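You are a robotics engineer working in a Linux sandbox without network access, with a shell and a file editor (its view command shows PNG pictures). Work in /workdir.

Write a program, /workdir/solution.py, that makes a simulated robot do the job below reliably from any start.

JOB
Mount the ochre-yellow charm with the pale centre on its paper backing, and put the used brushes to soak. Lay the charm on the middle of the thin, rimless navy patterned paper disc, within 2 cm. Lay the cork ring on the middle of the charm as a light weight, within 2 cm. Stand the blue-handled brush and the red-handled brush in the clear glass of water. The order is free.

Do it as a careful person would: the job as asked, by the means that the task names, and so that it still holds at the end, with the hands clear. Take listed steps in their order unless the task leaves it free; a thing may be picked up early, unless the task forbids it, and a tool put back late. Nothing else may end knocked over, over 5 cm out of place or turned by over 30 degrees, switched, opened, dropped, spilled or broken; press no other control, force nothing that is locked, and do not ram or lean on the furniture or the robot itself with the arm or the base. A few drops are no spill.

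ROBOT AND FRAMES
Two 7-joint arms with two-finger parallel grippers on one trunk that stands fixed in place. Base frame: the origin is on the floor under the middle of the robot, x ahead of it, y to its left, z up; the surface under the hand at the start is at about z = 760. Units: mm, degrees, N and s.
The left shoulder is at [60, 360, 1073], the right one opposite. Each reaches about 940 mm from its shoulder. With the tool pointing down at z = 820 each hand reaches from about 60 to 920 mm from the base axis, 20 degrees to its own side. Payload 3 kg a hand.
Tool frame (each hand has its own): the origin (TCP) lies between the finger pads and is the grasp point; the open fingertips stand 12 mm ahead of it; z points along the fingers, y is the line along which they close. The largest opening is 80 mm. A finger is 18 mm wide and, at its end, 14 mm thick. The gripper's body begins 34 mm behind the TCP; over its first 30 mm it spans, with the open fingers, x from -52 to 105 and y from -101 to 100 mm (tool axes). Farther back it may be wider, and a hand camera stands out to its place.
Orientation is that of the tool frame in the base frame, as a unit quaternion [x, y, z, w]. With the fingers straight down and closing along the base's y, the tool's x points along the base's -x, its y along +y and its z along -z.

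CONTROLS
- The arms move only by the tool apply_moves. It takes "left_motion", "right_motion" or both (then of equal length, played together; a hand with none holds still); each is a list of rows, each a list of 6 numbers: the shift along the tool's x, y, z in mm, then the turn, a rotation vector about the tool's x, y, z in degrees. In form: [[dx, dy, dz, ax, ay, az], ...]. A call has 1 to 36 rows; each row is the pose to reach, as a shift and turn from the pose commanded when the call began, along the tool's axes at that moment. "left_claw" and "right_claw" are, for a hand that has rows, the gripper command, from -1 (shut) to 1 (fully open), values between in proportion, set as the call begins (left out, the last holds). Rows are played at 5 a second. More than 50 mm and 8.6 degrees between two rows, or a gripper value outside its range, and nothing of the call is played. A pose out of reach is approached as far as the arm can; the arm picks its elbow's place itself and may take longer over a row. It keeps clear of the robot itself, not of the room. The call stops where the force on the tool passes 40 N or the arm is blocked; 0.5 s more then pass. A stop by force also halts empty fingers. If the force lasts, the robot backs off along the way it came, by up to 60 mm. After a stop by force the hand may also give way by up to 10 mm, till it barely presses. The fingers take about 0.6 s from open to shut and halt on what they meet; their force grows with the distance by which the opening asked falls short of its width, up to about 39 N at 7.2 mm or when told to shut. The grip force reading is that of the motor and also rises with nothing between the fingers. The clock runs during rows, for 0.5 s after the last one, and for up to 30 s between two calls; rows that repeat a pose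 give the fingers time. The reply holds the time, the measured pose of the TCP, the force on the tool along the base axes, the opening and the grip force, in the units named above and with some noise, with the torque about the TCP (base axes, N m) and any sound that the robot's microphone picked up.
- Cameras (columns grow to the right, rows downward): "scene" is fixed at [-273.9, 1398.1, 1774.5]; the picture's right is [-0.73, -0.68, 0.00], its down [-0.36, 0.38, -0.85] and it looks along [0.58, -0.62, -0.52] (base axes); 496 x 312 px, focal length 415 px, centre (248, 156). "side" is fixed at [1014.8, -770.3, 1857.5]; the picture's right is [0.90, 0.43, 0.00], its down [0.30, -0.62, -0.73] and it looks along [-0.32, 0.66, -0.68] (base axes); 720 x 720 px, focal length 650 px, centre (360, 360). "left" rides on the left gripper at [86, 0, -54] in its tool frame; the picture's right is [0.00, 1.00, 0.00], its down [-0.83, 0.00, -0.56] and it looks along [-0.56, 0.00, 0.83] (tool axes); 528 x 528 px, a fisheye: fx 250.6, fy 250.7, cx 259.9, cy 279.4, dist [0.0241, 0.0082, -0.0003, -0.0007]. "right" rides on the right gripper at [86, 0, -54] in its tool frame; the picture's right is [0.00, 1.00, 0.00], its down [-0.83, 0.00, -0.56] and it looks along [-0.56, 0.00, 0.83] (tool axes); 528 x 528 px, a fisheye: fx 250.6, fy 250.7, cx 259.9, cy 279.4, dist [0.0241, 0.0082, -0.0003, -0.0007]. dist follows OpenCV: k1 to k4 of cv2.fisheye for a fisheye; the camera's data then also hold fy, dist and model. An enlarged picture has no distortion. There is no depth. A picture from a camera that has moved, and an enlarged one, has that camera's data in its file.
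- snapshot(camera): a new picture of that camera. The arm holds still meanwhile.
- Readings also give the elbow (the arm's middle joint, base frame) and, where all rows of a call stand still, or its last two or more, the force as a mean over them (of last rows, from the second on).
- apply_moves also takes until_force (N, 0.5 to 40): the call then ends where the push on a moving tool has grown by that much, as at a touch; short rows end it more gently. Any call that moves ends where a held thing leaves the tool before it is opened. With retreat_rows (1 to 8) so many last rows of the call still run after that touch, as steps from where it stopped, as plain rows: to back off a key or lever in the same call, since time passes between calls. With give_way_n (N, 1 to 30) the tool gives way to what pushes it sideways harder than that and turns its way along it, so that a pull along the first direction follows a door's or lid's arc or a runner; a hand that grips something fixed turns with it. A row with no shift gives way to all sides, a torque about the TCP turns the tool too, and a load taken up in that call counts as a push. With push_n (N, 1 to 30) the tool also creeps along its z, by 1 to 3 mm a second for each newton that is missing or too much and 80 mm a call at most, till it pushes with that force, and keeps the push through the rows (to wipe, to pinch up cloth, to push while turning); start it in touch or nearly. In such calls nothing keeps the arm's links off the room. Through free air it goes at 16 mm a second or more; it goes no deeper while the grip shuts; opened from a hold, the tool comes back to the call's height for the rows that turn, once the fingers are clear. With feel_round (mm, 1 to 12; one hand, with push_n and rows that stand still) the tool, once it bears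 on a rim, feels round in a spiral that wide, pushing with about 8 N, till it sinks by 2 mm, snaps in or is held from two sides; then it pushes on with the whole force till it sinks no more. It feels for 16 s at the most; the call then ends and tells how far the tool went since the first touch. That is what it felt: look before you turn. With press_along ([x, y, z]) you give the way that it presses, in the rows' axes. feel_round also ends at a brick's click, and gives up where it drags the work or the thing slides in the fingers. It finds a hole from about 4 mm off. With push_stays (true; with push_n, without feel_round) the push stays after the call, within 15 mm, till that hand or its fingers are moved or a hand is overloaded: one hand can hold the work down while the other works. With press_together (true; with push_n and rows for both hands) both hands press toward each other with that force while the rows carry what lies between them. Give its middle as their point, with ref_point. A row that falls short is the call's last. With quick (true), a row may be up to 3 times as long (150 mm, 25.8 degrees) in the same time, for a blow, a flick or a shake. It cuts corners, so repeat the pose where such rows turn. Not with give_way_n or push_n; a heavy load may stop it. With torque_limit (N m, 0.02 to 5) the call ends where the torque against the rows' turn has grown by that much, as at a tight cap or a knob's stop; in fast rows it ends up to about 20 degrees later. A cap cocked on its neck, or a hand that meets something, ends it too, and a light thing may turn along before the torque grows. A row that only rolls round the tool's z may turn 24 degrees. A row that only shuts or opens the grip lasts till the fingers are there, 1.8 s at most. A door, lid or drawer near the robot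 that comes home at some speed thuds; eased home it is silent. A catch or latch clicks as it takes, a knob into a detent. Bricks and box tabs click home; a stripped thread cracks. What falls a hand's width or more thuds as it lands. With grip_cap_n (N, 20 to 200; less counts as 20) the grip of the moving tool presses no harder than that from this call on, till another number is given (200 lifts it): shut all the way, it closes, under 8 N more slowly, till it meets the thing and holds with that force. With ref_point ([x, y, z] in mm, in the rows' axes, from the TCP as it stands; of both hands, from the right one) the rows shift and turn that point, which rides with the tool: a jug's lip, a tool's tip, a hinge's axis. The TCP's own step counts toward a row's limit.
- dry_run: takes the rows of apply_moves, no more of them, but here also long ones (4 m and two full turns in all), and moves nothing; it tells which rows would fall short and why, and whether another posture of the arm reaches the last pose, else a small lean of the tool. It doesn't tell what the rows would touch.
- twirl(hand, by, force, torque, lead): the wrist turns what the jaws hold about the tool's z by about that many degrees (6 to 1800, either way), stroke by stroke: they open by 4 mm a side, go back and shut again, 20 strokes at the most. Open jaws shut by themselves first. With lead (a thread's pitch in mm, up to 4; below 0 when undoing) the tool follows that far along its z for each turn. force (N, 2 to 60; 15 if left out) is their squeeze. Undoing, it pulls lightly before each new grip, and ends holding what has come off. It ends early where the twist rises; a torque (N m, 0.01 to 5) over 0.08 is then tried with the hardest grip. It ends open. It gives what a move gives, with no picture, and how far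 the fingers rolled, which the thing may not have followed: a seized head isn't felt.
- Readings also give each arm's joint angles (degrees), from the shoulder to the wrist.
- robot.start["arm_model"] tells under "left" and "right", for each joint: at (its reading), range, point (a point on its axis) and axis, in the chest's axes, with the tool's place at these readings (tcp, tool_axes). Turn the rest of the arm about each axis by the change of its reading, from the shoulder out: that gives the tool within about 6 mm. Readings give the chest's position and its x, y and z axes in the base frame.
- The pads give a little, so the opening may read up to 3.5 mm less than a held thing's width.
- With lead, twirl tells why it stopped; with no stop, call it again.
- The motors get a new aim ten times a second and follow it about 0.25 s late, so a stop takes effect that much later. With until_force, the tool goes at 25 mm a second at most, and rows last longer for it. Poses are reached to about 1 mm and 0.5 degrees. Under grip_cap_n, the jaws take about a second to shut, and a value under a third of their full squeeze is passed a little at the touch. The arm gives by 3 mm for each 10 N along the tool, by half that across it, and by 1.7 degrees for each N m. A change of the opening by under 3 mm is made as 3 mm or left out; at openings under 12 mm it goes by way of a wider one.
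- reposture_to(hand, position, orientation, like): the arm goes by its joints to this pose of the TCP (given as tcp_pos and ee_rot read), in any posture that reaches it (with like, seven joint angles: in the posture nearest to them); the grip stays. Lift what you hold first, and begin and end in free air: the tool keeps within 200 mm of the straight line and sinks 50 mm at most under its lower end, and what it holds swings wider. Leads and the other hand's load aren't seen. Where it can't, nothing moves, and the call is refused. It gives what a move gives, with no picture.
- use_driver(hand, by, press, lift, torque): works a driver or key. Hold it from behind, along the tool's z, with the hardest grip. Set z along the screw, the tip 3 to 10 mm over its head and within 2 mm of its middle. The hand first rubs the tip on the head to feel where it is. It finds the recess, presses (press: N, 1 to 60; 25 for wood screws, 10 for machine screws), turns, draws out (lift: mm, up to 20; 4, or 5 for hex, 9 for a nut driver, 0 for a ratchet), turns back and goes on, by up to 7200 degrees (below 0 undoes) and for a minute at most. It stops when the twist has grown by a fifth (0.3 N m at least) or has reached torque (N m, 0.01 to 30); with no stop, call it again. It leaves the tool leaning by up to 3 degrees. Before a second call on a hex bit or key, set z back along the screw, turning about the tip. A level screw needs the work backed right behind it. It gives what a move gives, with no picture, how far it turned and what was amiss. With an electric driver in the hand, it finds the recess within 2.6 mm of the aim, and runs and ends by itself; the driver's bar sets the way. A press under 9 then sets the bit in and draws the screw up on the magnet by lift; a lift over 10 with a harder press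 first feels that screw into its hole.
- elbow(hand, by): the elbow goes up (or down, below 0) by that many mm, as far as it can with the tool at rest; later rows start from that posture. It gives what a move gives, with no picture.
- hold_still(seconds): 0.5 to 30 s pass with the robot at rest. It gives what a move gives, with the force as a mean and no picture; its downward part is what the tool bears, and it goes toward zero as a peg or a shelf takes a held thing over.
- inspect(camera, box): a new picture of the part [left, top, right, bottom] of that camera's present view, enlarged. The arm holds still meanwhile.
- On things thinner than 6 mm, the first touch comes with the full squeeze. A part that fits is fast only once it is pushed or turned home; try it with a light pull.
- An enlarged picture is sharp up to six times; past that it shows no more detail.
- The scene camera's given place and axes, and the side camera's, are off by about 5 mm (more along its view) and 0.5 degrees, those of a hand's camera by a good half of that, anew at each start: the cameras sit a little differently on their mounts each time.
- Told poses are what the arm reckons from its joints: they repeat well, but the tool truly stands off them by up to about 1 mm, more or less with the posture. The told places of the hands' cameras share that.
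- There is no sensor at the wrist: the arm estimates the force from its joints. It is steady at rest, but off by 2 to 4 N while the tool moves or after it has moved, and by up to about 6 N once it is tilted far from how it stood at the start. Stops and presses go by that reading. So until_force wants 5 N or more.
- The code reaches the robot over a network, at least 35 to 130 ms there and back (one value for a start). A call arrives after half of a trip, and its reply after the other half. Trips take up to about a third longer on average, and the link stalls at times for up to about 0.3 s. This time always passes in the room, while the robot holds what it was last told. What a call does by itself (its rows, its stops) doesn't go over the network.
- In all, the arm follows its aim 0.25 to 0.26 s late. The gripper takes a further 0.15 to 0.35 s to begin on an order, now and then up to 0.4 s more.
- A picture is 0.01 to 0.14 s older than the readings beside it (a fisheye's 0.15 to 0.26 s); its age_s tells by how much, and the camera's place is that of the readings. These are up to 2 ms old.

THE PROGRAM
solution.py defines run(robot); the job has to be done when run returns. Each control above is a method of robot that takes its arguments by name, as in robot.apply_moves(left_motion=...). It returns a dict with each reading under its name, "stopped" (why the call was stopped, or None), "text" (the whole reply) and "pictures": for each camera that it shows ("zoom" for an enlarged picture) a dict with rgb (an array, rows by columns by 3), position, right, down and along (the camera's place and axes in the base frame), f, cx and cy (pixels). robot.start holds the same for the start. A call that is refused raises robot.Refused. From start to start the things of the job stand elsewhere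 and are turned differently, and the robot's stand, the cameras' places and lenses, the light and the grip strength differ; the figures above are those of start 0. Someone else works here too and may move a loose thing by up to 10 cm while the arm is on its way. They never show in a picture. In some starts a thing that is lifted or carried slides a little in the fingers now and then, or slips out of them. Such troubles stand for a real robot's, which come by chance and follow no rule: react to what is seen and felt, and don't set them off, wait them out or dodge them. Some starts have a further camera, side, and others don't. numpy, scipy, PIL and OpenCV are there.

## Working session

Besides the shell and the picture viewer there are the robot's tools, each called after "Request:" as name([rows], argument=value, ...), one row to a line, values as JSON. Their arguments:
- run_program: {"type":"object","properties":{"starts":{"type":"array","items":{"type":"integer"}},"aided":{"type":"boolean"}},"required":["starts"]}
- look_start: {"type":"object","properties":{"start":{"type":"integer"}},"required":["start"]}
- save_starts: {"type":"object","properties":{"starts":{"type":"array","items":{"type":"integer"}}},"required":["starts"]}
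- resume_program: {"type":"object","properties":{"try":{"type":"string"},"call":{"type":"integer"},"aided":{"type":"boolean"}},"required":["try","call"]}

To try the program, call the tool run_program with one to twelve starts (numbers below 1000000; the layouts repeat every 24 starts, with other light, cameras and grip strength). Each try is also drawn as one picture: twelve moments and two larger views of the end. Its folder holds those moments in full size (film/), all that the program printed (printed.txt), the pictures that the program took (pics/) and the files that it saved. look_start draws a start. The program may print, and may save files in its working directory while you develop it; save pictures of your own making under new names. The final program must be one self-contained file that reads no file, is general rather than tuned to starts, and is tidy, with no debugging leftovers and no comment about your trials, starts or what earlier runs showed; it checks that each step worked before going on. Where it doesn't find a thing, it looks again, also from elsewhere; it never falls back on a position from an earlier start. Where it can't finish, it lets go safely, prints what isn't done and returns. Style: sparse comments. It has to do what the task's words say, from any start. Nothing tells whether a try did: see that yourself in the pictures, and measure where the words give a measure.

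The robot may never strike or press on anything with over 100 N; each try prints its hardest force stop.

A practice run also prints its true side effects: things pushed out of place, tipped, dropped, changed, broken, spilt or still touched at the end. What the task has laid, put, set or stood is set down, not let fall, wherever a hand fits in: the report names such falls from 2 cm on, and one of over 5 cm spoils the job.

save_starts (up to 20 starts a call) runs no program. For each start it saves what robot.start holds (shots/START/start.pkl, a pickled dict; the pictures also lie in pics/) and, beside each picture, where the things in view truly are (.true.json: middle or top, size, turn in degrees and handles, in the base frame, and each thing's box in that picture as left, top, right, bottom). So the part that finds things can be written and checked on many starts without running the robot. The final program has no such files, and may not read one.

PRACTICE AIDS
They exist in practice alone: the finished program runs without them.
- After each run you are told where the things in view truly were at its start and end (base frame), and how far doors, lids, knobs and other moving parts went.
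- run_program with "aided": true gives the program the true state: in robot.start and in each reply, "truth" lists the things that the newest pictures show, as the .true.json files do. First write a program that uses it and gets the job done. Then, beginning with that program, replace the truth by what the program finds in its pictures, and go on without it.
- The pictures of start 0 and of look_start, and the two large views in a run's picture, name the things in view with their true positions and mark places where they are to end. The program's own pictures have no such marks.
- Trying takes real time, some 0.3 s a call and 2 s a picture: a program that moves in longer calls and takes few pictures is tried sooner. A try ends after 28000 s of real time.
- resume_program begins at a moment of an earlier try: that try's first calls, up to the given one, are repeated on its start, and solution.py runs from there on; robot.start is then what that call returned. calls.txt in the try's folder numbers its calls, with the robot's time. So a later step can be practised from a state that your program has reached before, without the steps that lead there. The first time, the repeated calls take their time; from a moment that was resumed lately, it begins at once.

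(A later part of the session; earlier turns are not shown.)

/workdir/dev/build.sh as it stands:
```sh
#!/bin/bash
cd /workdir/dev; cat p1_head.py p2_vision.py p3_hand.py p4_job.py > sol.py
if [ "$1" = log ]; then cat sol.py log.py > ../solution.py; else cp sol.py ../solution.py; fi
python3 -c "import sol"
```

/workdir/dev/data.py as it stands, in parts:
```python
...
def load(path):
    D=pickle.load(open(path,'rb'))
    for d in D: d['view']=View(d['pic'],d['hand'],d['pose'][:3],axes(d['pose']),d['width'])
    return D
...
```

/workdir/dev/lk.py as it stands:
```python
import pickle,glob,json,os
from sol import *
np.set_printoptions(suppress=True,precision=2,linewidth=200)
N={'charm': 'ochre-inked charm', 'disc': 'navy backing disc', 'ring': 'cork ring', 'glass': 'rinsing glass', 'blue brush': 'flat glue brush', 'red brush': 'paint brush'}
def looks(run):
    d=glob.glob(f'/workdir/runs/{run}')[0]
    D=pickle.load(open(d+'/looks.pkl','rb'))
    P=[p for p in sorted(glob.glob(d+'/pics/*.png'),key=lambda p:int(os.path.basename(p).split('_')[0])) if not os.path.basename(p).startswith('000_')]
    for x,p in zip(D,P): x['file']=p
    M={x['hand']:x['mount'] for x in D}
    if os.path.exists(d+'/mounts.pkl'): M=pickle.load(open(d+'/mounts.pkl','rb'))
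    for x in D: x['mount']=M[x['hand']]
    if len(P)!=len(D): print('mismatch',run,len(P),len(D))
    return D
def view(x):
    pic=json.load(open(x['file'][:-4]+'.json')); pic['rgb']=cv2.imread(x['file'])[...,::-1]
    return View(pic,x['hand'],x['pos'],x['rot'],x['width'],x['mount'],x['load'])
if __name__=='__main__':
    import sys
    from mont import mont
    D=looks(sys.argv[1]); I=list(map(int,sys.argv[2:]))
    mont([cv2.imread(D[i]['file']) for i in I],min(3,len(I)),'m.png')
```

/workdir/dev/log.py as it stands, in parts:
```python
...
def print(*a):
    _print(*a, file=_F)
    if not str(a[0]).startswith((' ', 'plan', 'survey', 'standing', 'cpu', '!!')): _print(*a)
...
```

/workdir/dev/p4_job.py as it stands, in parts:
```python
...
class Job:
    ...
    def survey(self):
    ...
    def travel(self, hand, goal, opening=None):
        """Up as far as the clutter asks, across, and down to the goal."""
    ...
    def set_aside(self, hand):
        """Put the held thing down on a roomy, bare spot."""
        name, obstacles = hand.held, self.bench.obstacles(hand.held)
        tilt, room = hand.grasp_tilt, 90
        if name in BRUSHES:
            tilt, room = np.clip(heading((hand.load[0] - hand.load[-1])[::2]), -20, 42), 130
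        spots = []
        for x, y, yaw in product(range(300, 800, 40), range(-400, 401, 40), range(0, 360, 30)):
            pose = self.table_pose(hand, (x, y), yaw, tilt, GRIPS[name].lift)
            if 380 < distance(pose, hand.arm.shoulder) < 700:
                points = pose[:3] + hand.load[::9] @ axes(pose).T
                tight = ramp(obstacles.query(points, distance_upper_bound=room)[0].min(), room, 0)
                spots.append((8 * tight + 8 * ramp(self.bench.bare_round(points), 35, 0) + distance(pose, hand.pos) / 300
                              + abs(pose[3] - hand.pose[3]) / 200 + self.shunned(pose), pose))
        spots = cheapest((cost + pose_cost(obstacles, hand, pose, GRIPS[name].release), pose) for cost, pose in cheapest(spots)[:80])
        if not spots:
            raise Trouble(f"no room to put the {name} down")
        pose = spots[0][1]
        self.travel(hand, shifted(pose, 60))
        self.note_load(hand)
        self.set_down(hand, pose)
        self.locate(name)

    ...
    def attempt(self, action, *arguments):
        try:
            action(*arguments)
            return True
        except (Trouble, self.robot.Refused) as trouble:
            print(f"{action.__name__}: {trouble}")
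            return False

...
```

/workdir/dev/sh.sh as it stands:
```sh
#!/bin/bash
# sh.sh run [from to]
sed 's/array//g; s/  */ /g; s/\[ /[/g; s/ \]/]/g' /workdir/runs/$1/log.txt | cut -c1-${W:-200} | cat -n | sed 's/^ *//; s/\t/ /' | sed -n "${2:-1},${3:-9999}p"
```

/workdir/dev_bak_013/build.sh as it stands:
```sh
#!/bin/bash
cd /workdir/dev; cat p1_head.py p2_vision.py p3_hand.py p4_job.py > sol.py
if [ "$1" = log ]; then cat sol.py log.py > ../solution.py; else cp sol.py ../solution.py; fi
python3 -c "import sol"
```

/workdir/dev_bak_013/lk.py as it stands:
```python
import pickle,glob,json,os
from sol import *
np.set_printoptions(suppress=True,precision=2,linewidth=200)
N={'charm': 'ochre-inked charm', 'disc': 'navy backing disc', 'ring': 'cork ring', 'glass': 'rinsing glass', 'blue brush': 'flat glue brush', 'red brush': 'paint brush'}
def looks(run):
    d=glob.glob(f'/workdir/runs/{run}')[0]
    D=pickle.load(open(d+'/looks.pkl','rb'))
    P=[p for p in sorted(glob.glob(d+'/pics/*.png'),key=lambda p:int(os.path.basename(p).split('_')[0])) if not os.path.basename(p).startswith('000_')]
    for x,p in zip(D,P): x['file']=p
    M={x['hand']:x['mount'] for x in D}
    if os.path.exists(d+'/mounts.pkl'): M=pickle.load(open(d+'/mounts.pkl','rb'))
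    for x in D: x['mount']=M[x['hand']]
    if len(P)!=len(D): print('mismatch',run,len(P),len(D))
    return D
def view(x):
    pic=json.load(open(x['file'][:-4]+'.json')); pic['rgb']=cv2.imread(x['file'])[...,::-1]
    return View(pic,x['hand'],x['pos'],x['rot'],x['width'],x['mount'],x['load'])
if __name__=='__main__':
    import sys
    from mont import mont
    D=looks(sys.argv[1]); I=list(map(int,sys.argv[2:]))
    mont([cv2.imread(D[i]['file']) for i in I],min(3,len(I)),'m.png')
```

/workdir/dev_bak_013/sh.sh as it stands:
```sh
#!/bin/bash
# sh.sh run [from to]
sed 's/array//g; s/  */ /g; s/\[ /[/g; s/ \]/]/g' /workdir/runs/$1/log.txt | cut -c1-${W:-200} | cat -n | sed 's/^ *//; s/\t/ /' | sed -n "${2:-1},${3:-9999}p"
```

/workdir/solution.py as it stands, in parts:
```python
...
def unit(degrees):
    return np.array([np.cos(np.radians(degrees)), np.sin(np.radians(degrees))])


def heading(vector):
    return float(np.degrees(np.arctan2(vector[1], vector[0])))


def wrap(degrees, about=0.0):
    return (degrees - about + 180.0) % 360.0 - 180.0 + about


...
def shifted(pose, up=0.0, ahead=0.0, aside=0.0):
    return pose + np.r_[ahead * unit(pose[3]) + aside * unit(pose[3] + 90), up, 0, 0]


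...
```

```bash
cd /workdir/dev; W=140 ./sh.sh 013_start28 29 304 | grep -vE '^[0-9]+  [0-9]+ (left|right)' | grep -vE "brush|look [0-9]+ $" ; echo; W=140 ./sh.sh 013_start16 125 150
```

```text
29 plan left [606.6 85.6 773.1 -130. 0.] [653.2 110. 775.1 -130. 0.]
33  spot charm (([606.7, 84.8]), 231, 0.0, 0.9) true [601.0, 79.0, 764.0] yaw 142.0 tilt 0
36  spot charm (([606.1, 85.]), 231, 0.0, 0.9) true [601.0, 79.0, 764.0] yaw 142.0 tilt 0
39  touch None -0.3
41  grip 0 36.4
44  look 14 charm true [632.0, 84.0, 809.0] yaw 143.0 tilt 1
45  spot disc (([653.1, 109.9]), 0, 0.0, 0.95) true [653.0, 112.0, 761.0] yaw -47.0 tilt 0
49  touch charm -0.5
50  grip 52 51.5
54  spot disc None true [653.0, 112.0, 761.0] yaw -47.0 tilt 0
55  spot charm (([653.1, 108.7]), 231, 0.0, 0.96) true [648.0, 104.0, 764.0] yaw 142.0 tilt 0
58 plan right [324.4 342.6 773.1 110. 0.] [653.1 108.7 783.6 110. 0.]
62  spot ring (([324.1, 344.3]), 0, 0.0, 0.87) true [324.0, 345.0, 766.0] yaw 164.0 tilt 0
65  spot ring (([279.6, 423.1]), 0, 0.0, 0.86) true [280.0, 424.0, 766.0] yaw 164.0 tilt 0
66  dry right hand would fall short: row 5, 6, 7 (row 5: the arm would meet the other arm; short by 24.0 mm and 28.0 degrees; another posture o
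67 plan right [279.6 423.1 774.5 90. -15.] [653.1 108.7 785. 90. -15.]
70  spot ring (([279.5, 422.9]), 0, 0.0, 0.88) true [280.0, 424.0, 766.0] yaw 164.0 tilt 0
73  spot ring (([279.4, 423.3]), 0, 0.0, 0.87) true [280.0, 424.0, 766.0] yaw 164.0 tilt 0
76  touch None -0.6
78  grip 0 58.7
82  look 20 ring true [654.0, 121.0, 820.0] yaw 164.0 tilt 0
83  spot charm (([653. , 110.5]), 228, 0.0, 0.93) true [648.0, 104.0, 764.0] yaw 142.0 tilt 0
84  spot disc None true [653.0, 112.0, 761.0] yaw -47.0 tilt 0
88  touch ring -0.4
89  grip 74 73.8
95  spot disc None true [653.0, 112.0, 761.0] yaw -47.0 tilt 0
96  spot charm None true [648.0, 104.0, 764.0] yaw 143.0 tilt 0
97  spot ring (([652.1, 110.5]), 0, 8.0, 0.92) true [652.0, 111.0, 775.0] yaw 165.0 tilt 0
98 plan right [545.1 -110.1 775. 102.4 30.] None
109  touch None -0.1
111  grip 0 7.2
119  grip 22 22.3
125 plan left [503.7 94.6 775. -30.1 30.] [356.9 -348.3 887.3 -120. -38.]
136  touch None -0.1
138  grip 0 5.4
141  gauge 0.2 [98.8 -0. 68.9] 30.0 err [1. -1.6 1.2] 0.0
144  spot glass (([372. , -322.9]), 0, 0.0, 0.75) true [372.0, -321.0, 803.0] yaw 96.0 tilt 0
147  gauge 0.0 [98.8 -0. 68.9] 30.0 err [-0.8 -0.1 2.7] 0.2
152  grip 22 22.3
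159  spot glass (([375.1, -321.7]), 0, 0.0, 0.71) true [372.0, -321.0, 803.0] yaw 96.0 tilt 0
162 plan left [375.8 -87.2 775. -149.8 30.] [350.4 -338.5 887.3 -120. -38.]
172  touch None -0.5
174  grip 0 5.4
177  gauge 0.2 [98.3 -0. 68.7] 30.0 err [-1.5 -1.1 1.2] -1.0
181  spot glass (([372.6, -325.9]), 0, 0.0, 0.69) true [372.0, -321.0, 803.0] yaw 96.0 tilt 0
184  gauge 1.0 [97.5 0. 68.2] 30.0 err [-0.2 0.5 3.1] 1.0
189  grip 22 22.3
192  reposture_to [-36.8, -14.6, 7.4, 130.6, -1.6, 83.7, -9.8]
197  spot glass (([371.7, -319.1]), 0, 0.0, 0.69) true [372.0, -321.0, 803.0] yaw 96.0 tilt 0
203  spot disc None true [666.0, 118.0, 761.0] yaw -52.0 tilt 0
204  spot charm None true [661.0, 111.0, 764.0] yaw 138.0 tilt 0
205  spot ring (([666.3, 116.8]), 0, 8.0, 0.93) true [666.0, 117.0, 775.0] yaw 160.0 tilt 0
206 plan left [666.3 116.8 773.1 -70. 0.] [653. 110.5 783.6 -70. 0.]
211  spot ring (([666.5, 116.]), 0, 8.0, 0.9) true [666.0, 117.0, 775.0] yaw 160.0 tilt 0
214  spot ring (([666.8, 116.]), 0, 8.0, 0.89) true [666.0, 117.0, 775.0] yaw 160.0 tilt 0
217  touch None -0.3
219  grip 0 59.0
222  look 42 ring true [661.0, 90.0, 820.0] yaw 160.0 tilt 0
223  spot charm (([667.1, 115.3]), 231, 0.0, 0.95) true [661.0, 111.0, 764.0] yaw 138.0 tilt 0
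224  spot disc None true [666.0, 118.0, 761.0] yaw -52.0 tilt 0
225 lay: the charm has left the middle of its disc
229  touch ring -0.9
230  grip 74 74.2
234  spot ring (([540.1, 0.4]), 0, 0.0, 0.9) true [540.0, 1.0, 766.0] yaw 171.0 tilt 0
235 plan left [667.1 115.3 773.1 -110. 0.] [653.1 109.9 775.1 -110. 0.]
239  spot charm (([653.9, 110.3]), 228, 0.0, 0.96) true [648.0, 106.0, 764.0] yaw 138.0 tilt 0
240 plan left [653.9 110.3 773.1 -110. 0.] [653.1 109.9 775.1 -110. 0.]
243  spot charm (([653.7, 110.3]), 228, 0.0, 0.95) true [648.0, 106.0, 764.0] yaw 138.0 tilt 0
246  spot charm (([653.7, 110.2]), 228, 0.0, 0.95) true [648.0, 106.0, 764.0] yaw 138.0 tilt 0
249  touch None -0.3
251  grip 0 36.4
254  look 47 charm true [640.0, 81.0, 811.0] yaw 138.0 tilt 0
255  spot disc (([652.1, 111.8]), 0, 0.0, 0.94) true [652.0, 114.0, 761.0] yaw -52.0 tilt 0
259  touch charm -1.0
260  grip 52 52.6
264  spot disc None true [653.0, 114.0, 761.0] yaw -51.0 tilt 0
265  spot charm (([653.5, 110.6]), 228, 0.0, 0.97) true [648.0, 106.0, 764.0] yaw 139.0 tilt 0
266 plan left [540.1 0.4 773.1 -100. 0.] [653.5 110.6 783.6 -100. 0.]
271  spot ring (([539.5, -1.2]), 0, 0.0, 0.9) true [539.0, 0.0, 766.0] yaw 171.0 tilt 0
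275  spot ring (([539.4, -0.8]), 0, 0.0, 0.87) true [539.0, 0.0, 766.0] yaw 171.0 tilt 0
278  touch None -0.6
280  grip 0 59.4
284  look 51 ring true [650.0, 87.0, 820.0] yaw 170.0 tilt 0
285  spot charm (([653.3, 110.6]), 228, 0.0, 0.96) true [647.0, 106.0, 764.0] yaw 139.0 tilt 0
286  spot disc None true [652.0, 113.0, 761.0] yaw -51.0 tilt 0
290  touch ring -0.1
291  grip 74 74.2
295  spot disc None true [652.0, 113.0, 761.0] yaw -51.0 tilt 0
296  spot charm None true [648.0, 106.0, 764.0] yaw 139.0 tilt 0
297  spot ring (([654.2, 110.]), 0, 8.0, 0.92) true [654.0, 112.0, 775.0] yaw 170.0 tilt 0
299  spot disc None true [652.0, 113.0, 761.0] yaw -51.0 tilt 0
300  spot charm None true [648.0, 106.0, 764.0] yaw 139.0 tilt 0
301  spot ring (([654.2, 110.1]), 0, 8.0, 0.92) true [654.0, 112.0, 775.0] yaw 170.0 tilt 0
304 All done.

125 plan right [422.8 -72.6 774.7 166.6 20.] [398. -378.4 886. 165. -48.]
126  141 right [422.8 -72.6 910. 166.6 20.] err [0.9 -0.6 0.5 -0.5 0.1] w 26.4 [-14 -1 53 150 -40 24 -91] 
127  142 right [422.8 -72.6 874.7 166.6 20.] err [0. -0.1 -0.1 -0. 0.] w 26.4 [-15 9 52 147 -61 26 -76] 
128  look 27 
129  spot red brush (([452.5, -80.3]), -13, 0.0, 0.98) true [454.0, -81.0, 764.0] yaw -13.0 tilt 0
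130  145 right [423.3 -73.4 814.7 166.6 20.] err [-0.3 0.5 0.5 0.4 -0.2] w 26.4 [-8 22 43 142 -80 29 -61] 
131  look 28 
132  spot red brush (([453.3, -80.2]), -13, 0.0, 0.99) true [454.0, -81.0, 764.0] yaw -13.0 tilt 0
133  148 right [423.3 -73.4 780.7 166.6 20.] err [0. 0.4 -0.2 -0.1 -0.1] w 26.4 [-5 29 39 140 -88 31 -55] 
134  149 right [423.3 -73.4 762.7 166.6 20.] err [-0.1 -0.2 11.9 -0.1 -0.2] w 26.4 [-4 30 38 139 -90 31 -53] STOP
135  touch None -0.1
136  150 right [423.3 -73.4 775.2 166.6 20.] err [-0.1 -0.1 -0.6 -0.1 0.3] w 26.4 [-4 30 38 139 -90 31 -53] 
137  grip 0 0.0
138  grip 26 26.1
139 soak: the fingers did not close on the red brush
140  155 right [423.2 -73.6 830. 166.6 20.3] err [-0.2 0. 0.3 -0. -0.] w 26.1 [-8 19 44 144 -77 28 -63] 
141 plan right [400.7 -67.6 774.7 166.6 20.] [398. -378.4 886. 165. -48.]
142  157 right [400.7 -67.6 874.7 166.6 20.] err [0.5 -0.3 -0.3 0. -0.2] w 26.1 [-12 6 52 149 -57 25 -76] 
143  look 29 
144  spot red brush (([402.4, -125.]), -12, 0.0, 0.67) true [404.0, -126.0, 764.0] yaw -11.0 tilt 0
145 plan right [373. -118.9 774.7 168.3 20.] [398. -378.4 886. 165. -48.]
146  161 right [373. -118.9 874.7 168.3 20.] err [0.3 0.4 0.6 -0.2 0.3] w 26.1 [-14 -6 50 161 -49 14 -85] 
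147  look 30 
148  spot red brush (([403.3, -125.2]), -12, 0.0, 1.0) true [404.0, -126.0, 764.0] yaw -11.0 tilt 0
149  164 right [373.9 -119.1 814.7 168.3 20.] err [0.1 -0.3 -0.6 0.1 -0.1] w 26.1 [-17 16 49 153 -88 24 -54] 
150  look 31 
```

```bash
cd /workdir/dev; python3 - <<'E'
from lk import *
for i,x in enumerate(looks('013_start28')):
    if i>=19: print(i,x['call'],x['hand'],x['pose'].round(),x['held'],*[(x['truth'][N[n]]['centre'][:2],x['truth'][N[n]]['yaw']) for n in ('disc','ring')])
E
W=120 ./sh.sh 013_start28 109 126; W=120 ./sh.sh 013_start28 197 240 | grep -E '^[0-9]+  [0-9]+ (left|right)'
```

```text
19 88 right [280. 423. 814.  90. -15.] None ([653.0, 112.0], -47.0) ([280.0, 424.0], 164.0)
20 99 right [654. 119. 830.  90. -15.] ring ([653.0, 112.0], -47.0) ([654.0, 121.0], 164.0)
21 110 right [604. 139. 880. 150.  20.] None ([653.0, 112.0], -47.0) ([652.0, 111.0], 165.0)
22 116 right [ 546. -110.  875.  102.   30.] None ([653.0, 112.0], -47.0) ([652.0, 111.0], 165.0)
23 119 right [ 544. -110.  815.  102.   30.] None ([653.0, 112.0], -47.0) ([652.0, 111.0], 165.0)
24 136 right [392.  91. 960. 150.  20.] None ([666.0, 118.0], -52.0) ([666.0, 117.0], 160.0)
25 143 left [504.  95. 875. -30.  30.] None ([666.0, 118.0], -52.0) ([666.0, 117.0], 160.0)
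26 147 left [505.  93. 816. -30.  30.] None ([666.0, 118.0], -52.0) ([666.0, 117.0], 160.0)
27 155 left [505.  93. 810. -30.  30.] blue brush ([666.0, 118.0], -52.0) ([666.0, 117.0], 160.0)
28 159 left [ 307. -315. 1003. -120.  -12.] blue brush ([666.0, 118.0], -52.0) ([666.0, 117.0], 160.0)
29 162 left [ 358. -346.  988. -120.  -38.] blue brush ([666.0, 118.0], -52.0) ([666.0, 117.0], 160.0)
30 173 right [ 444. -285. 1000.  -20.   20.] None ([666.0, 118.0], -52.0) ([666.0, 117.0], 160.0)
31 176 right [ 436. -372. 1000.   10.   20.] None ([666.0, 118.0], -52.0) ([666.0, 117.0], 160.0)
32 183 left [ 375.  -88.  875. -150.   30.] None ([666.0, 118.0], -52.0) ([666.0, 117.0], 160.0)
33 186 left [ 376.  -87.  815. -150.   30.] None ([666.0, 118.0], -52.0) ([666.0, 117.0], 160.0)
34 194 left [ 376.  -87.  810. -150.   30.] red brush ([666.0, 118.0], -52.0) ([666.0, 117.0], 160.0)
35 198 left [ 300. -304. 1003. -120.  -12.] red brush ([666.0, 118.0], -52.0) ([666.0, 117.0], 160.0)
36 201 left [ 352. -336.  988. -120.  -38.] red brush ([666.0, 118.0], -52.0) ([666.0, 117.0], 160.0)
37 213 right [ 444. -288. 1000.  -20.   20.] None ([666.0, 118.0], -52.0) ([666.0, 117.0], 160.0)
38 216 right [ 437. -375. 1000.   10.   20.] None ([666.0, 118.0], -52.0) ([666.0, 117.0], 160.0)
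39 222 left [704. 129. 880.  20.  20.] None ([666.0, 118.0], -52.0) ([666.0, 117.0], 160.0)
40 228 left [666. 117. 873. -70.   0.] None ([666.0, 118.0], -52.0) ([666.0, 117.0], 160.0)
41 231 left [667. 116. 813. -70.   0.] None ([666.0, 118.0], -52.0) ([666.0, 117.0], 160.0)
42 240 left [661.  88. 829. -70.  -0.] ring ([666.0, 118.0], -52.0) ([661.0, 90.0], 160.0)
43 249 left [620. -18. 960. -60.  20.] None ([653.0, 114.0], -52.0) ([540.0, 1.0], 171.0)
44 254 left [ 667.  115.  873. -110.   -0.] None ([653.0, 114.0], -52.0) ([540.0, 1.0], 171.0)
45 258 left [ 654.  111.  873. -110.   -0.] None ([653.0, 114.0], -52.0) ([540.0, 1.0], 171.0)
46 261 left [ 654.  110.  814. -110.   -0.] None ([653.0, 114.0], -52.0) ([540.0, 1.0], 171.0)
47 270 left [ 645.   86.  821. -110.    0.] charm ([652.0, 114.0], -52.0) ([539.0, 0.0], 171.0)
48 279 left [ 633.   60.  880. -110.   20.] None ([653.0, 114.0], -51.0) ([539.0, 0.0], 171.0)
49 285 left [ 540.    1.  874. -100.    0.] None ([653.0, 114.0], -51.0) ([539.0, 0.0], 171.0)
50 289 left [ 540.   -2.  814. -100.   -0.] None ([653.0, 114.0], -51.0) ([539.0, 0.0], 171.0)
51 299 left [ 650.   86.  828. -100.    0.] ring ([652.0, 113.0], -51.0) ([650.0, 87.0], 170.0)
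52 308 left [ 644.   57.  881. -100.   20.] None ([652.0, 113.0], -51.0) ([654.0, 112.0], 170.0)
53 310 left [ 644.   57.  881. -100.   20.] None ([652.0, 113.0], -51.0) ([654.0, 112.0], 170.0)
109  touch None -0.1
110  122 right [544.4 -110.3 775.5 102.4 30.] err [-0.1 -0.2 -0.6 0. -0.2] w 25.6 [16 37 19 115 -51 54 -31] 
111  grip 0 7.2
112  125 right [544.4 -110.3 809.9 102.4 30.] err [-0.5 0.3 1.1 0.2 0.2] w 7.2 [15 32 20 116 -48 57 -33] 
113  126 right [543.9 -110. 845. 102.6 30.2] err [0. 0. -0.5 0. 0.] w 7.2 [14 28 22 117 -45 59 -36] 
114  127 right [460. 120. 845. 150. -20.] err [1.2 0.5 0.2 -0. 0.2] w 7.2 [1 48 50 106 -22 48 -92] 
115  128 right [460. 120. 835.4 150. -20.] err [-0.2 0.2 0. 0. -0.1] w 7.2 [2 49 49 106 -22 47 -92] 
116  129 right [460. 120. 781.4 150. -20.] err [0.9 -0.1 0.1 -0.1 -0.1] w 7.2 [5 54 45 104 -25 43 -93] 
117  130 right [460. 120. 763.4 150. -20.] err [0.1 0. 14.1 -0. 0.3] w 7.2 [5 54 45 104 -25 42 -92] STOP
118  touch blue brush 2.1
119  grip 22 22.3
120  133 right [460.1 120. 817.5 150. -19.7] err [0.2 -0.5 0.1 0. 0.] w 22.3 [2 50 48 106 -23 45 -92] 
121  134 right [391.3 90.4 960. 150. 20.] err [0.6 0.4 0.4 -0.2 -0.4] w 22.3 [14 15 45 122 -38 54 -66] 
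122  look 24 
123  spot blue brush (([477.7, 109.7]), 150, 0.0, 0.98) true [478.0, 110.0, 764.0] yaw 150.0 tilt 0
124  138 right [400. -560. 1080. -20. 20.] err [0.5 -0.1 0.8 0. -0.2] w 22.3 [-34 -15 5 131 -2 84 -9] 
125 plan left [503.7 94.6 775. -30.1 30.] [356.9 -348.3 887.3 -120. -38.]
126  140 left [503.7 94.6 910. -30.1 30.] err [-0.6 -0.3 0.1 -0. 0.] w 25.6 [22 24 10 108 -3 78 3] 
199  217 right [400. -560. 1080. -20. 20.] err [0.3 -0.7 -0.2 0.1 -0.1] w 22.3 [-35 -14 5 131 -2 84 -10] 
200  219 left [703.8 129.1 910. 19.8 20.] err [0.6 0.3 0.7 -0. -0.4] w 22.3 [0 47 24 75 -5 77 41] 
201  220 left [703.8 129.1 880. 19.8 20.] err [0.1 -0.7 0.4 0.1 0.2] w 22.3 [0 49 24 75 -6 75 41] 
207  224 left [703.9 129.2 910. 19.9 20.2] err [0.4 0.2 0.2 -0. -0.] w 22.3 [0 47 24 75 -5 77 41] 
208  225 left [666.3 116.8 910. -70. 0.] err [-0.4 -0.4 0.2 0.3 0.1] w 79.9 [-11 35 38 102 -26 52 -32] 
209  226 left [666.3 116.8 873.1 -70. 0.] err [-0.3 -0.1 -0.4 -0.2 0.] w 79.9 [-10 38 35 102 -29 49 -31] 
212  229 left [666.5 116. 813.1 -70. 0.] err [0.8 0.2 -0.2 -0.2 0.2] w 79.9 [-8 45 33 101 -33 44 -28] 
215  232 left [666.5 116. 779.1 -70. 0.] err [0.4 -0.3 -0.3 0.1 -0.2] w 79.9 [-6 48 30 100 -35 41 -27] 
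216  233 left [666.5 116. 761.1 -70. 0.] err [0.1 -0.2 11.7 0.1 -0.2] w 79.9 [-6 49 30 100 -35 41 -27] STOP
218  234 left [666.5 116. 783.3 -70. 0.] err [-0.3 -0.5 0.3 0.1 -0.2] w 79.9 [-6 48 31 100 -35 41 -27] 
220  237 left [666.5 116. 807.8 -70. 0.] err [-0.2 -0.1 -0.2 -0.1 0.3] w 59.0 [-7 45 32 101 -33 44 -28] 
221  238 left [661.6 87. 828.6 -70. 0.] err [-0.7 0.5 0.2 -0. -0.2] w 59.0 [-5 44 33 100 -32 46 -27] 
226  241 left [540. 0. 835.6 -60. 0.] err [0.4 -0.2 0.2 -0.1 0.1] w 59.0 [4 35 34 115 -30 40 -4] 
227  242 left [540. 0. 781.6 -60. 0.] err [-0.3 -0. -0.5 -0.3 0.1] w 59.0 [6 41 30 113 -35 35 0] 
228  243 left [540. 0. 763.6 -60. 0.] err [1.1 -0.4 11.1 0.4 -0.] w 59.0 [7 42 29 112 -36 34 1] STOP
231  246 left [540.6 -0.4 814.7 -59.6 -0.] err [0.5 0.2 -0.3 -0.2 -0.4] w 74.2 [4 37 33 114 -32 37 -2] 
232  247 left [619.8 -17.2 960. -59.7 20.] err [-0.3 -0.4 0.6 0.1 0.2] w 74.2 [16 45 31 70 -27 90 -12] 
236  251 left [667.1 115.3 910. -110. 0.] err [0.6 0.4 0.1 0.2 0.3] w 56.2 [-15 37 42 101 -31 54 -69] 
237  252 left [667.1 115.3 873.1 -110. 0.] err [-0.1 -0.5 0.1 -0.4 -0.2] w 56.2 [-13 40 40 102 -33 50 -69] 
```

```bash
cd /workdir/dev; python3 - <<'E'
s=open('p4_job.py').read()
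s=s.replace("np.clip(heading((hand.load[0] - hand.load[-1])[::2]), -20, 42), 130","np.clip(wrap(2 * heading((hand.load[0] - hand.load[-1])[::2])) / 2, -20, 42), 130")
open('p4_job.py','w').write(s)
E
./build.sh log
cat > exp_off.py <<'E'

_sd = Job.set_down
_off = [np.zeros(2)]
def _set(self, hand, pose):
    pose = pose + np.r_[_off[0], 0, 0, 0]
    self.travel(hand, shifted(pose, 45))
    _sd(self, hand, pose)
Job.set_down = _set
def _run(robot):
    job = Job(robot); job.survey()
    rng = np.random.default_rng(int(abs(job.table * 1000)) % 9999)
    for name, base, ds in (("charm", "disc", (10, 15, 22, 0)), ("ring", "charm", (7, 12, 18, 28, 0))):
        for d in ds:
            _off[0] = d * unit(rng.uniform(0, 360))
            if not job.attempt(job.lay, name, base):
                _off[0] = np.zeros(2); job.attempt(job.recover)
            print('  MARK', name, d, len(_D) - 1)
E
cat exp_off.py >> ../solution.py
```

```text
(no output)
```

Request:
run_program(starts=[24,25,29,30,32,35], aided=true)

```text
start 24: the program ran to its end; ended at 512 s after 280 calls; force stops 0; side effects: none; picture: runs/014_start24/film.png
truly, at the start (base frame, mm): ochre-inked charm middle [721.0, 152.0, 764.0], turned -21.0 degrees; navy backing disc middle [713.0, 236.0, 761.0], turned -52.0 degrees; cork ring middle [512.0, 173.0, 766.0], turned -122.0 degrees; flat glue brush middle [605.0, 109.0, 764.0], turned 97.0 degrees; water glass top [566.0, -188.0, 766.0], turned 89.0 degrees; charm stand middle [995.0, 960.0, 849.0], turned 75.0 degrees; paint brush middle [391.0, -143.0, 764.0], turned -124.0 degrees; rinsing glass middle [566.0, -188.0, 803.0], turned 89.0 degrees; lid middle [775.0, -55.0, 830.0], turned -90.0 degrees; felt-faced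 presser middle [730.0, -135.0, 792.0], turned -90.0 degrees; decoupage glue jar middle [775.0, -55.0, 796.0], turned -90.0 degrees; heat tool switch middle [680.0, -355.0, 814.0], slid to 0.0 (shut 0.0, open 10.0); rose pendant middle [769.0, -220.0, 761.0], turned -82.0 degrees; craft heat tool middle [680.0, -331.0, 786.0], turned -90.0 degrees; finished flower charm middle [743.0, 321.0, 764.0], turned -62.0 degrees; punch lever middle [723.0, 585.0, 870.0], turned to -18.0 degrees (shut -18.0, open 8.0)
truly, at the end (base frame, mm): ochre-inked charm middle [713.0, 249.0, 764.0], turned -14.0 degrees; navy backing disc middle [711.0, 236.0, 761.0], turned -50.0 degrees; cork ring middle [711.0, 245.0, 774.0], turned -119.0 degrees; flat glue brush middle [605.0, 109.0, 764.0], turned 97.0 degrees; water glass top [566.0, -188.0, 766.0], turned 89.0 degrees; charm stand middle [995.0, 960.0, 849.0], turned 75.0 degrees; paint brush middle [391.0, -143.0, 764.0], turned -124.0 degrees; ink-stained scrap paper middle [701.0, 165.0, 760.0], its own corners [[627.0, 247.0, 760.0], [630.0, 81.0, 763.0], [776.0, 83.0, 760.0], [773.0, 249.0, 763.0]], 100% lying open; finished flower charm middle [743.0, 321.0, 764.0], turned -62.0 degrees; red backing disc middle [888.0, 190.0, 764.0], turned -70.0 degrees; twine loop middle [770.0, 346.0, 761.0]; twine loop middle [764.0, 348.0, 761.0]; wooden work tray middle [907.0, 210.0, 767.0], turned -89.0 degrees; sepia-inked charm middle [909.0, 252.0, 768.0], turned -99.0 degrees; twine knot middle [783.0, 368.0, 763.0], turned -90.0 degrees; green backing disc middle [924.0, 138.0, 764.0], turned -70.0 degrees
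truly, parts that move: heat tool switch slides from 0 (shut) to 10 (open) mm: 0 at the start, 0 to 0 on the way, 0 at the end; punch lever turns from -18 (shut) to 8 (open) degrees: -18 at the start, -18 to -18 on the way, -18 at the end; punch ram slides from -18 (shut) to 8 (open) mm: -17.6 at the start, -17.6 to -17.6 on the way, -17.6 at the end; punch drawer slides from 0 (shut) to 135 (open) mm: 0 at the start, 0 to 0 on the way, 0 at the end; rounds drawer slides from 0 (shut) to 88 (open) mm: 0 at the start, 0 to 0 on the way, 0 at the end; buttons drawer slides from 0 (shut) to 88 (open) mm: 0 at the start, 0 to 0 on the way, 0 at the end; spare drawer slides from 0 (shut) to 88 (open) mm: 0 at the start, 0 to 0 on the way, 0 at the end; curing lamp button slides from 0 (shut) to 3 (open) mm: -0 at the start, -0 to -0 on the way, -0 at the end

start 25: the program ran to its end; ended at 460 s after 267 calls; force stops 1, the hardest at 40 N; side effects: none; picture: runs/014_start25/film.png
truly, at the start (base frame, mm): ochre-inked charm middle [821.0, 101.0, 765.0], turned 142.0 degrees; navy backing disc middle [803.0, 48.0, 761.0], turned 84.0 degrees; cork ring middle [520.0, 329.0, 766.0], turned 19.0 degrees; flat glue brush middle [700.0, -23.0, 764.0], turned -89.0 degrees; water glass top [500.0, -217.0, 766.0], turned -76.0 degrees; charm stand middle [1164.0, 929.0, 849.0], turned 97.0 degrees; paint brush middle [440.0, 74.0, 764.0], turned 97.0 degrees; rinsing glass middle [500.0, -217.0, 803.0], turned -76.0 degrees; felt-faced presser middle [830.0, -185.0, 792.0], turned -90.0 degrees; heat tool switch middle [780.0, -405.0, 814.0], slid to 0.0 (shut 0.0, open 10.0); lid middle [875.0, -105.0, 830.0], turned -90.0 degrees; craft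 heat tool middle [780.0, -381.0, 786.0], turned -90.0 degrees; decoupage glue jar middle [875.0, -105.0, 796.0], turned -90.0 degrees; punch lever middle [823.0, 535.0, 870.0], turned to -18.0 degrees (shut -18.0, open 8.0); finished flower charm middle [843.0, 271.0, 764.0], turned -62.0 degrees; rose pendant middle [869.0, -270.0, 761.0], turned -82.0 degrees
truly, at the end (base frame, mm): ochre-inked charm middle [798.0, 35.0, 764.0], turned 110.0 degrees; navy backing disc middle [805.0, 44.0, 760.0], turned 86.0 degrees; cork ring middle [801.0, 4.0, 770.0], turned -133.0 degrees; flat glue brush middle [700.0, -23.0, 764.0], turned -89.0 degrees; water glass top [500.0, -217.0, 766.0], turned -76.0 degrees; charm stand middle [1164.0, 929.0, 849.0], turned 97.0 degrees; paint brush middle [440.0, 74.0, 764.0], turned 97.0 degrees; ink-stained scrap paper middle [804.0, 112.0, 760.0], its own corners [[733.0, 197.0, 760.0], [730.0, 31.0, 763.0], [876.0, 28.0, 760.0], [879.0, 194.0, 763.0]], 100% lying open; lid middle [875.0, -105.0, 830.0], turned -90.0 degrees; decoupage glue jar middle [875.0, -105.0, 796.0], turned -90.0 degrees; felt-faced presser middle [830.0, -185.0, 792.0], turned -90.0 degrees; red backing disc middle [988.0, 140.0, 764.0], turned -70.0 degrees; green backing disc middle [1024.0, 88.0, 764.0], turned -70.0 degrees; wooden work tray middle [1007.0, 160.0, 767.0], turned -89.0 degrees; finished flower charm middle [843.0, 271.0, 764.0], turned -62.0 degrees; sepia-inked charm middle [1009.0, 202.0, 768.0], turned -99.0 degrees
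truly, parts that move: heat tool switch slides from 0 (shut) to 10 (open) mm: 0 at the start, 0 to 0 on the way, 0 at the end; punch lever turns from -18 (shut) to 8 (open) degrees: -18 at the start, -18 to -18 on the way, -18 at the end; punch ram slides from -18 (shut) to 8 (open) mm: -17.6 at the start, -17.6 to -17.6 on the way, -17.6 at the end; punch drawer slides from 0 (shut) to 135 (open) mm: 0 at the start, 0 to 0 on the way, 0 at the end
lay: the fingers did not close on the ring
lay: the fingers met something beside the ring
lay: the fingers met something beside the ring

start 29: the program ran to its end; ended at 539 s after 297 calls; force stops 0; side effects: none; picture: runs/014_start29/film.png
truly, at the start (base frame, mm): ochre-inked charm middle [756.0, 121.0, 764.0], turned 50.0 degrees; navy backing disc middle [683.0, 40.0, 761.0], turned 78.0 degrees; cork ring middle [550.0, 253.0, 766.0], turned -166.0 degrees; flat glue brush middle [680.0, -96.0, 764.0], turned -43.0 degrees; water glass top [499.0, -348.0, 766.0], turned 65.0 degrees; charm stand middle [1065.0, 821.0, 849.0], turned 174.0 degrees; paint brush middle [413.0, -150.0, 764.0], turned 56.0 degrees; rinsing glass middle [499.0, -348.0, 803.0], turned 65.0 degrees; heat tool switch middle [730.0, -455.0, 814.0], slid to 0.0 (shut 0.0, open 10.0); ink-stained scrap paper middle [753.0, 65.0, 760.0], its own corners [[680.0, 148.0, 760.0], [679.0, -18.0, 763.0], [825.0, -19.0, 760.0], [826.0, 147.0, 763.0]], 100% lying open; finished flower charm middle [793.0, 221.0, 764.0], turned -62.0 degrees; felt-faced presser middle [780.0, -235.0, 792.0], turned -90.0 degrees; craft heat tool middle [730.0, -431.0, 786.0], turned -90.0 degrees; lid middle [825.0, -155.0, 830.0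], turned -90.0 degrees; punch lever middle [773.0, 485.0, 870.0], turned to -18.0 degrees (shut -18.0, open 8.0)
truly, at the end (base frame, mm): ochre-inked charm middle [678.0, 40.0, 765.0], turned 64.0 degrees; navy backing disc middle [685.0, 40.0, 761.0], turned 82.0 degrees; cork ring middle [687.0, 34.0, 775.0], turned -155.0 degrees; flat glue brush middle [680.0, -96.0, 764.0], turned -43.0 degrees; water glass top [499.0, -348.0, 766.0], turned 65.0 degrees; charm stand middle [1065.0, 821.0, 849.0], turned 174.0 degrees; paint brush middle [413.0, -150.0, 764.0], turned 56.0 degrees; ink-stained scrap paper middle [754.0, 71.0, 760.0], its own corners [[674.0, 147.0, 760.0], [689.0, -18.0, 763.0], [835.0, -5.0, 760.0], [819.0, 161.0, 763.0]], 100% lying open; lid middle [825.0, -155.0, 830.0], turned -90.0 degrees; decoupage glue jar middle [825.0, -155.0, 796.0], turned -90.0 degrees; felt-faced presser middle [780.0, -235.0, 792.0], turned -90.0 degrees; finished flower charm middle [793.0, 221.0, 764.0], turned -62.0 degrees; red backing disc middle [938.0, 90.0, 764.0], turned -70.0 degrees; twine loop middle [814.0, 248.0, 761.0]; twine loop middle [820.0, 246.0, 761.0]; green backing disc middle [974.0, 38.0, 764.0], turned -70.0 degrees
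truly, parts that move: heat tool switch slides from 0 (shut) to 10 (open) mm: 0 at the start, 0 to 0 on the way, 0 at the end; punch lever turns from -18 (shut) to 8 (open) degrees: -18 at the start, -18 to -18 on the way, -18 at the end; punch ram slides from -18 (shut) to 8 (open) mm: -17.6 at the start, -17.6 to -17.6 on the way, -17.6 at the end; punch drawer slides from 0 (shut) to 135 (open) mm: 0 at the start, 0 to 0 on the way, 0 at the end; curing lamp button slides from 0 (shut) to 3 (open) mm: -0 at the start, -0 to -0 on the way, -0 at the end; buttons drawer slides from 0 (shut) to 88 (open) mm: 0 at the start, 0 to 0 on the way, 0 at the end
lay: stopped in row 7 (left hand): the held thing left the tool; the commanded pose is now the measured one
recover: the ring slipped out of the fingers
lay: the fingers did not close on the ring

start 30: the program ran to its end; ended at 593 s after 298 calls; force stops 0; side effects: none; picture: runs/014_start30/film.png
truly, at the start (base frame, mm): ochre-inked charm middle [780.0, 51.0, 764.0], turned -100.0 degrees; navy backing disc middle [771.0, -18.0, 761.0], turned 98.0 degrees; cork ring middle [490.0, 273.0, 766.0], turned 55.0 degrees; flat glue brush middle [653.0, -151.0, 764.0], turned -12.0 degrees; water glass top [567.0, -419.0, 766.0], turned 113.0 degrees; charm stand middle [1036.0, 830.0, 849.0], turned -148.0 degrees; paint brush middle [465.0, -6.0, 764.0], turned 69.0 degrees; rinsing glass middle [567.0, -419.0, 803.0], turned 113.0 degrees; finished flower charm middle [793.0, 171.0, 764.0], turned -62.0 degrees; ink-stained scrap paper middle [753.0, 15.0, 760.0], its own corners [[680.0, 98.0, 760.0], [679.0, -68.0, 763.0], [825.0, -69.0, 760.0], [826.0, 97.0, 763.0]],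 100% lying open; punch lever middle [773.0, 435.0, 870.0], turned to -18.0 degrees (shut -18.0, open 8.0); punch ram middle [780.0, 435.0, 834.0], slid to -17.6 (shut -18.0, open 8.0); felt-faced presser middle [780.0, -285.0, 792.0], turned -90.0 degrees; punch drawer middle [732.0, 435.0, 770.0], slid to 0.0 (shut 0.0, open 135.0); heat tool switch middle [730.0, -505.0, 814.0], slid to 0.0 (shut 0.0, open 10.0); lid middle [825.0, -205.0, 830.0], turned -90.0 degrees
truly, at the end (base frame, mm): ochre-inked charm middle [780.0, -29.0, 764.0], turned -107.0 degrees; navy backing disc middle [768.0, -22.0, 761.0], turned 96.0 degrees; cork ring middle [621.0, -280.0, 766.0], turned -178.0 degrees; flat glue brush middle [653.0, -151.0, 764.0], turned -12.0 degrees; water glass top [567.0, -419.0, 766.0], turned 113.0 degrees; charm stand middle [1036.0, 830.0, 849.0], turned -148.0 degrees; paint brush middle [465.0, -6.0, 764.0], turned 69.0 degrees; rinsing glass middle [567.0, -419.0, 803.0], turned 113.0 degrees; felt-faced presser middle [780.0, -285.0, 792.0], turned -90.0 degrees; lid middle [825.0, -205.0, 830.0], turned -90.0 degrees; decoupage glue jar middle [825.0, -205.0, 796.0], turned -90.0 degrees; rose pendant middle [819.0, -370.0, 761.0], turned -82.0 degrees; heat tool switch middle [730.0, -505.0, 814.0], slid to 0.0 (shut 0.0, open 10.0); craft heat tool middle [730.0, -481.0, 786.0], turned -90.0 degrees; ink-stained scrap paper middle [755.0, 17.0, 760.0], its own corners [[681.0, 100.0, 760.0], [684.0, -67.0, 763.0], [829.0, -65.0, 760.0], [827.0, 101.0, 763.0]], 100% lying open; bluebell pendant middle [832.0, -425.0, 761.0], turned -82.0 degrees
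truly, parts that move: punch lever turns from -18 (shut) to 8 (open) degrees: -18 at the start, -18 to -18 on the way, -18 at the end; punch ram slides from -18 (shut) to 8 (open) mm: -17.6 at the start, -17.6 to -17.6 on the way, -17.6 at the end; punch drawer slides from 0 (shut) to 135 (open) mm: 0 at the start, 0 to 0 on the way, 0 at the end; heat tool switch slides from 0 (shut) to 10 (open) mm: 0 at the start, 0 to 0 on the way, 0 at the end; keys drawer slides from 0 (shut) to 88 (open) mm: 0 at the start, 0 to 0 on the way, 0 at the end; buttons drawer slides from 0 (shut) to 88 (open) mm: 0 at the start, 0 to 0 on the way, 0 at the end
lay: the fingers did not close on the ring
lay: the charm has left the middle of its disc

start 32: the program ran to its end; ended at 478 s after 272 calls; force stops 0; side effects: none; picture: runs/014_start32/film.png
truly, at the start (base frame, mm): ochre-inked charm middle [789.0, 202.0, 764.0], turned -25.0 degrees; navy backing disc middle [826.0, 148.0, 761.0], turned 115.0 degrees; cork ring middle [640.0, 154.0, 766.0], turned 65.0 degrees; flat glue brush middle [711.0, -105.0, 764.0], turned 92.0 degrees; water glass top [559.0, -347.0, 766.0], turned -64.0 degrees; charm stand middle [1149.0, 982.0, 849.0], turned -110.0 degrees; paint brush middle [590.0, 247.0, 764.0], turned -15.0 degrees; rinsing glass middle [559.0, -347.0, 803.0], turned -64.0 degrees; heat tool switch middle [780.0, -355.0, 814.0], slid to 0.0 (shut 0.0, open 10.0); craft heat tool middle [780.0, -331.0, 786.0], turned -90.0 degrees; felt-faced presser middle [830.0, -135.0, 792.0], turned -90.0 degrees; rose pendant middle [869.0, -220.0, 761.0], turned -82.0 degrees; bluebell pendant middle [882.0, -275.0, 761.0], turned -82.0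 degrees; lid middle [875.0, -55.0, 830.0], turned -90.0 degrees; decoupage glue jar middle [875.0, -55.0, 796.0], turned -90.0 degrees; resin brush middle [945.0, -300.0, 764.0], turned 86.0 degrees
truly, at the end (base frame, mm): ochre-inked charm middle [833.0, 153.0, 765.0], turned -67.0 degrees; navy backing disc middle [824.0, 150.0, 761.0], turned 115.0 degrees; cork ring middle [824.0, 149.0, 775.0], turned -4.0 degrees; flat glue brush middle [711.0, -105.0, 764.0], turned 92.0 degrees; water glass top [559.0, -347.0, 766.0], turned -64.0 degrees; charm stand middle [1149.0, 982.0, 849.0], turned -110.0 degrees; paint brush middle [590.0, 247.0, 764.0], turned -15.0 degrees; ink-stained scrap paper middle [804.0, 170.0, 760.0], its own corners [[735.0, 257.0, 760.0], [727.0, 91.0, 763.0], [873.0, 84.0, 760.0], [881.0, 249.0, 763.0]], 100% lying open; finished flower charm middle [843.0, 321.0, 764.0], turned -62.0 degrees; lid middle [875.0, -55.0, 830.0], turned -90.0 degrees; decoupage glue jar middle [875.0, -55.0, 796.0], turned -90.0 degrees; red backing disc middle [988.0, 190.0, 764.0], turned -70.0 degrees; twine loop middle [864.0, 348.0, 761.0]; twine loop middle [870.0, 346.0, 761.0]; wooden work tray middle [1007.0, 210.0, 767.0], turned -89.0 degrees; green backing disc middle [1024.0, 138.0, 764.0], turned -70.0 degrees
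truly, parts that move: heat tool switch slides from 0 (shut) to 10 (open) mm: 0 at the start, 0 to 0 on the way, 0 at the end; punch lever turns from -18 (shut) to 8 (open) degrees: -18 at the start, -18 to -18 on the way, -18 at the end; punch ram slides from -18 (shut) to 8 (open) mm: -17.6 at the start, -17.6 to -17.6 on the way, -17.6 at the end; punch drawer slides from 0 (shut) to 135 (open) mm: 0 at the start, 0 to 0 on the way, 0 at the end; curing lamp button slides from 0 (shut) to 3 (open) mm: -0 at the start, -0 to -0 on the way, -0 at the end
lay: the fingers did not close on the ring

start 35: the program ran to its end; ended at 567 s after 314 calls; force stops 0; side effects: none; picture: runs/014_start35/film.png
truly, at the start (base frame, mm): ochre-inked charm middle [678.0, -16.0, 765.0], turned -139.0 degrees; navy backing disc middle [617.0, -16.0, 761.0], turned 171.0 degrees; cork ring middle [476.0, 383.0, 766.0], turned -79.0 degrees; flat glue brush middle [523.0, -273.0, 764.0], turned 2.0 degrees; water glass top [436.0, -109.0, 766.0], turned 76.0 degrees; charm stand middle [1008.0, 823.0, 849.0], turned 112.0 degrees; paint brush middle [308.0, -206.0, 764.0], turned 87.0 degrees; finished flower charm middle [693.0, 171.0, 764.0], turned -62.0 degrees; twine knot middle [733.0, 218.0, 763.0], turned -90.0 degrees; punch lever middle [673.0, 435.0, 870.0], turned to -18.0 degrees (shut -18.0, open 8.0); felt-faced presser middle [680.0, -285.0, 792.0], turned -90.0 degrees; lid middle [725.0, -205.0, 830.0], turned -90.0 degrees; ink-stained scrap paper middle [653.0, 15.0, 760.0], its own corners [[580.0, 98.0, 760.0], [579.0, -68.0, 763.0], [725.0, -68.0, 760.0], [726.0, 97.0, 763.0]], 100% lying open; punch ram middle [680.0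, 435.0, 834.0], slid to -17.6 (shut -18.0, open 8.0); rinsing glass middle [436.0, -109.0, 803.0], turned 76.0 degrees; violet-inked charm middle [860.0, 160.0, 768.0], turned -78.0 degrees
truly, at the end (base frame, mm): ochre-inked charm middle [616.0, -17.0, 765.0], turned -140.0 degrees; navy backing disc middle [616.0, -13.0, 761.0], turned 171.0 degrees; cork ring middle [580.0, 120.0, 766.0], turned -102.0 degrees; flat glue brush middle [523.0, -273.0, 764.0], turned 2.0 degrees; water glass top [436.0, -109.0, 766.0], turned 76.0 degrees; charm stand middle [1008.0, 823.0, 849.0], turned 112.0 degrees; paint brush middle [308.0, -206.0, 764.0], turned 87.0 degrees; finished flower charm middle [693.0, 171.0, 764.0], turned -62.0 degrees; twine loop middle [714.0, 198.0, 761.0]; twine loop middle [720.0, 196.0, 761.0]; twine knot middle [733.0, 218.0, 763.0], turned -90.0 degrees; ink-stained scrap paper middle [653.0, 6.0, 760.0], its own corners [[602.0, 104.0, 760.0], [562.0, -57.0, 763.0], [704.0, -93.0, 760.0], [744.0, 68.0, 763.0]], 100% lying open; violet-inked charm middle [860.0, 160.0, 768.0], turned -78.0 degrees; sepia-inked charm middle [859.0, 102.0, 768.0], turned -99.0 degrees; red backing disc middle [838.0, 40.0, 764.0], turned -70.0 degrees; large glass dome middle [825.0, 275.0, 764.0], turned -90.0 degrees
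truly, parts that move: punch lever turns from -18 (shut) to 8 (open) degrees: -18 at the start, -18 to -18 on the way, -18 at the end; punch ram slides from -18 (shut) to 8 (open) mm: -17.6 at the start, -17.6 to -17.6 on the way, -17.6 at the end; punch drawer slides from 0 (shut) to 135 (open) mm: 0 at the start, 0 to 0 on the way, 0 at the end; heat tool switch slides from 0 (shut) to 10 (open) mm: 0 at the start, 0 to 0 on the way, 0 at the end; domes drawer slides from 0 (shut) to 88 (open) mm: 0 at the start, 0 to 0 on the way, 0 at the end; keys drawer slides from 0 (shut) to 88 (open) mm: 0 at the start, 0 to 0 on the way, 0 at the end; rounds drawer slides from 0 (shut) to 88 (open) mm: 0 at the start, 0 to 0 on the way, 0 at the end; buttons drawer slides from 0 (shut) to 88 (open) mm: 0 at the start, 0 to 0 on the way, 0 at the end
lay: the charm has left the middle of its disc
lay: the charm has left the middle of its disc
```

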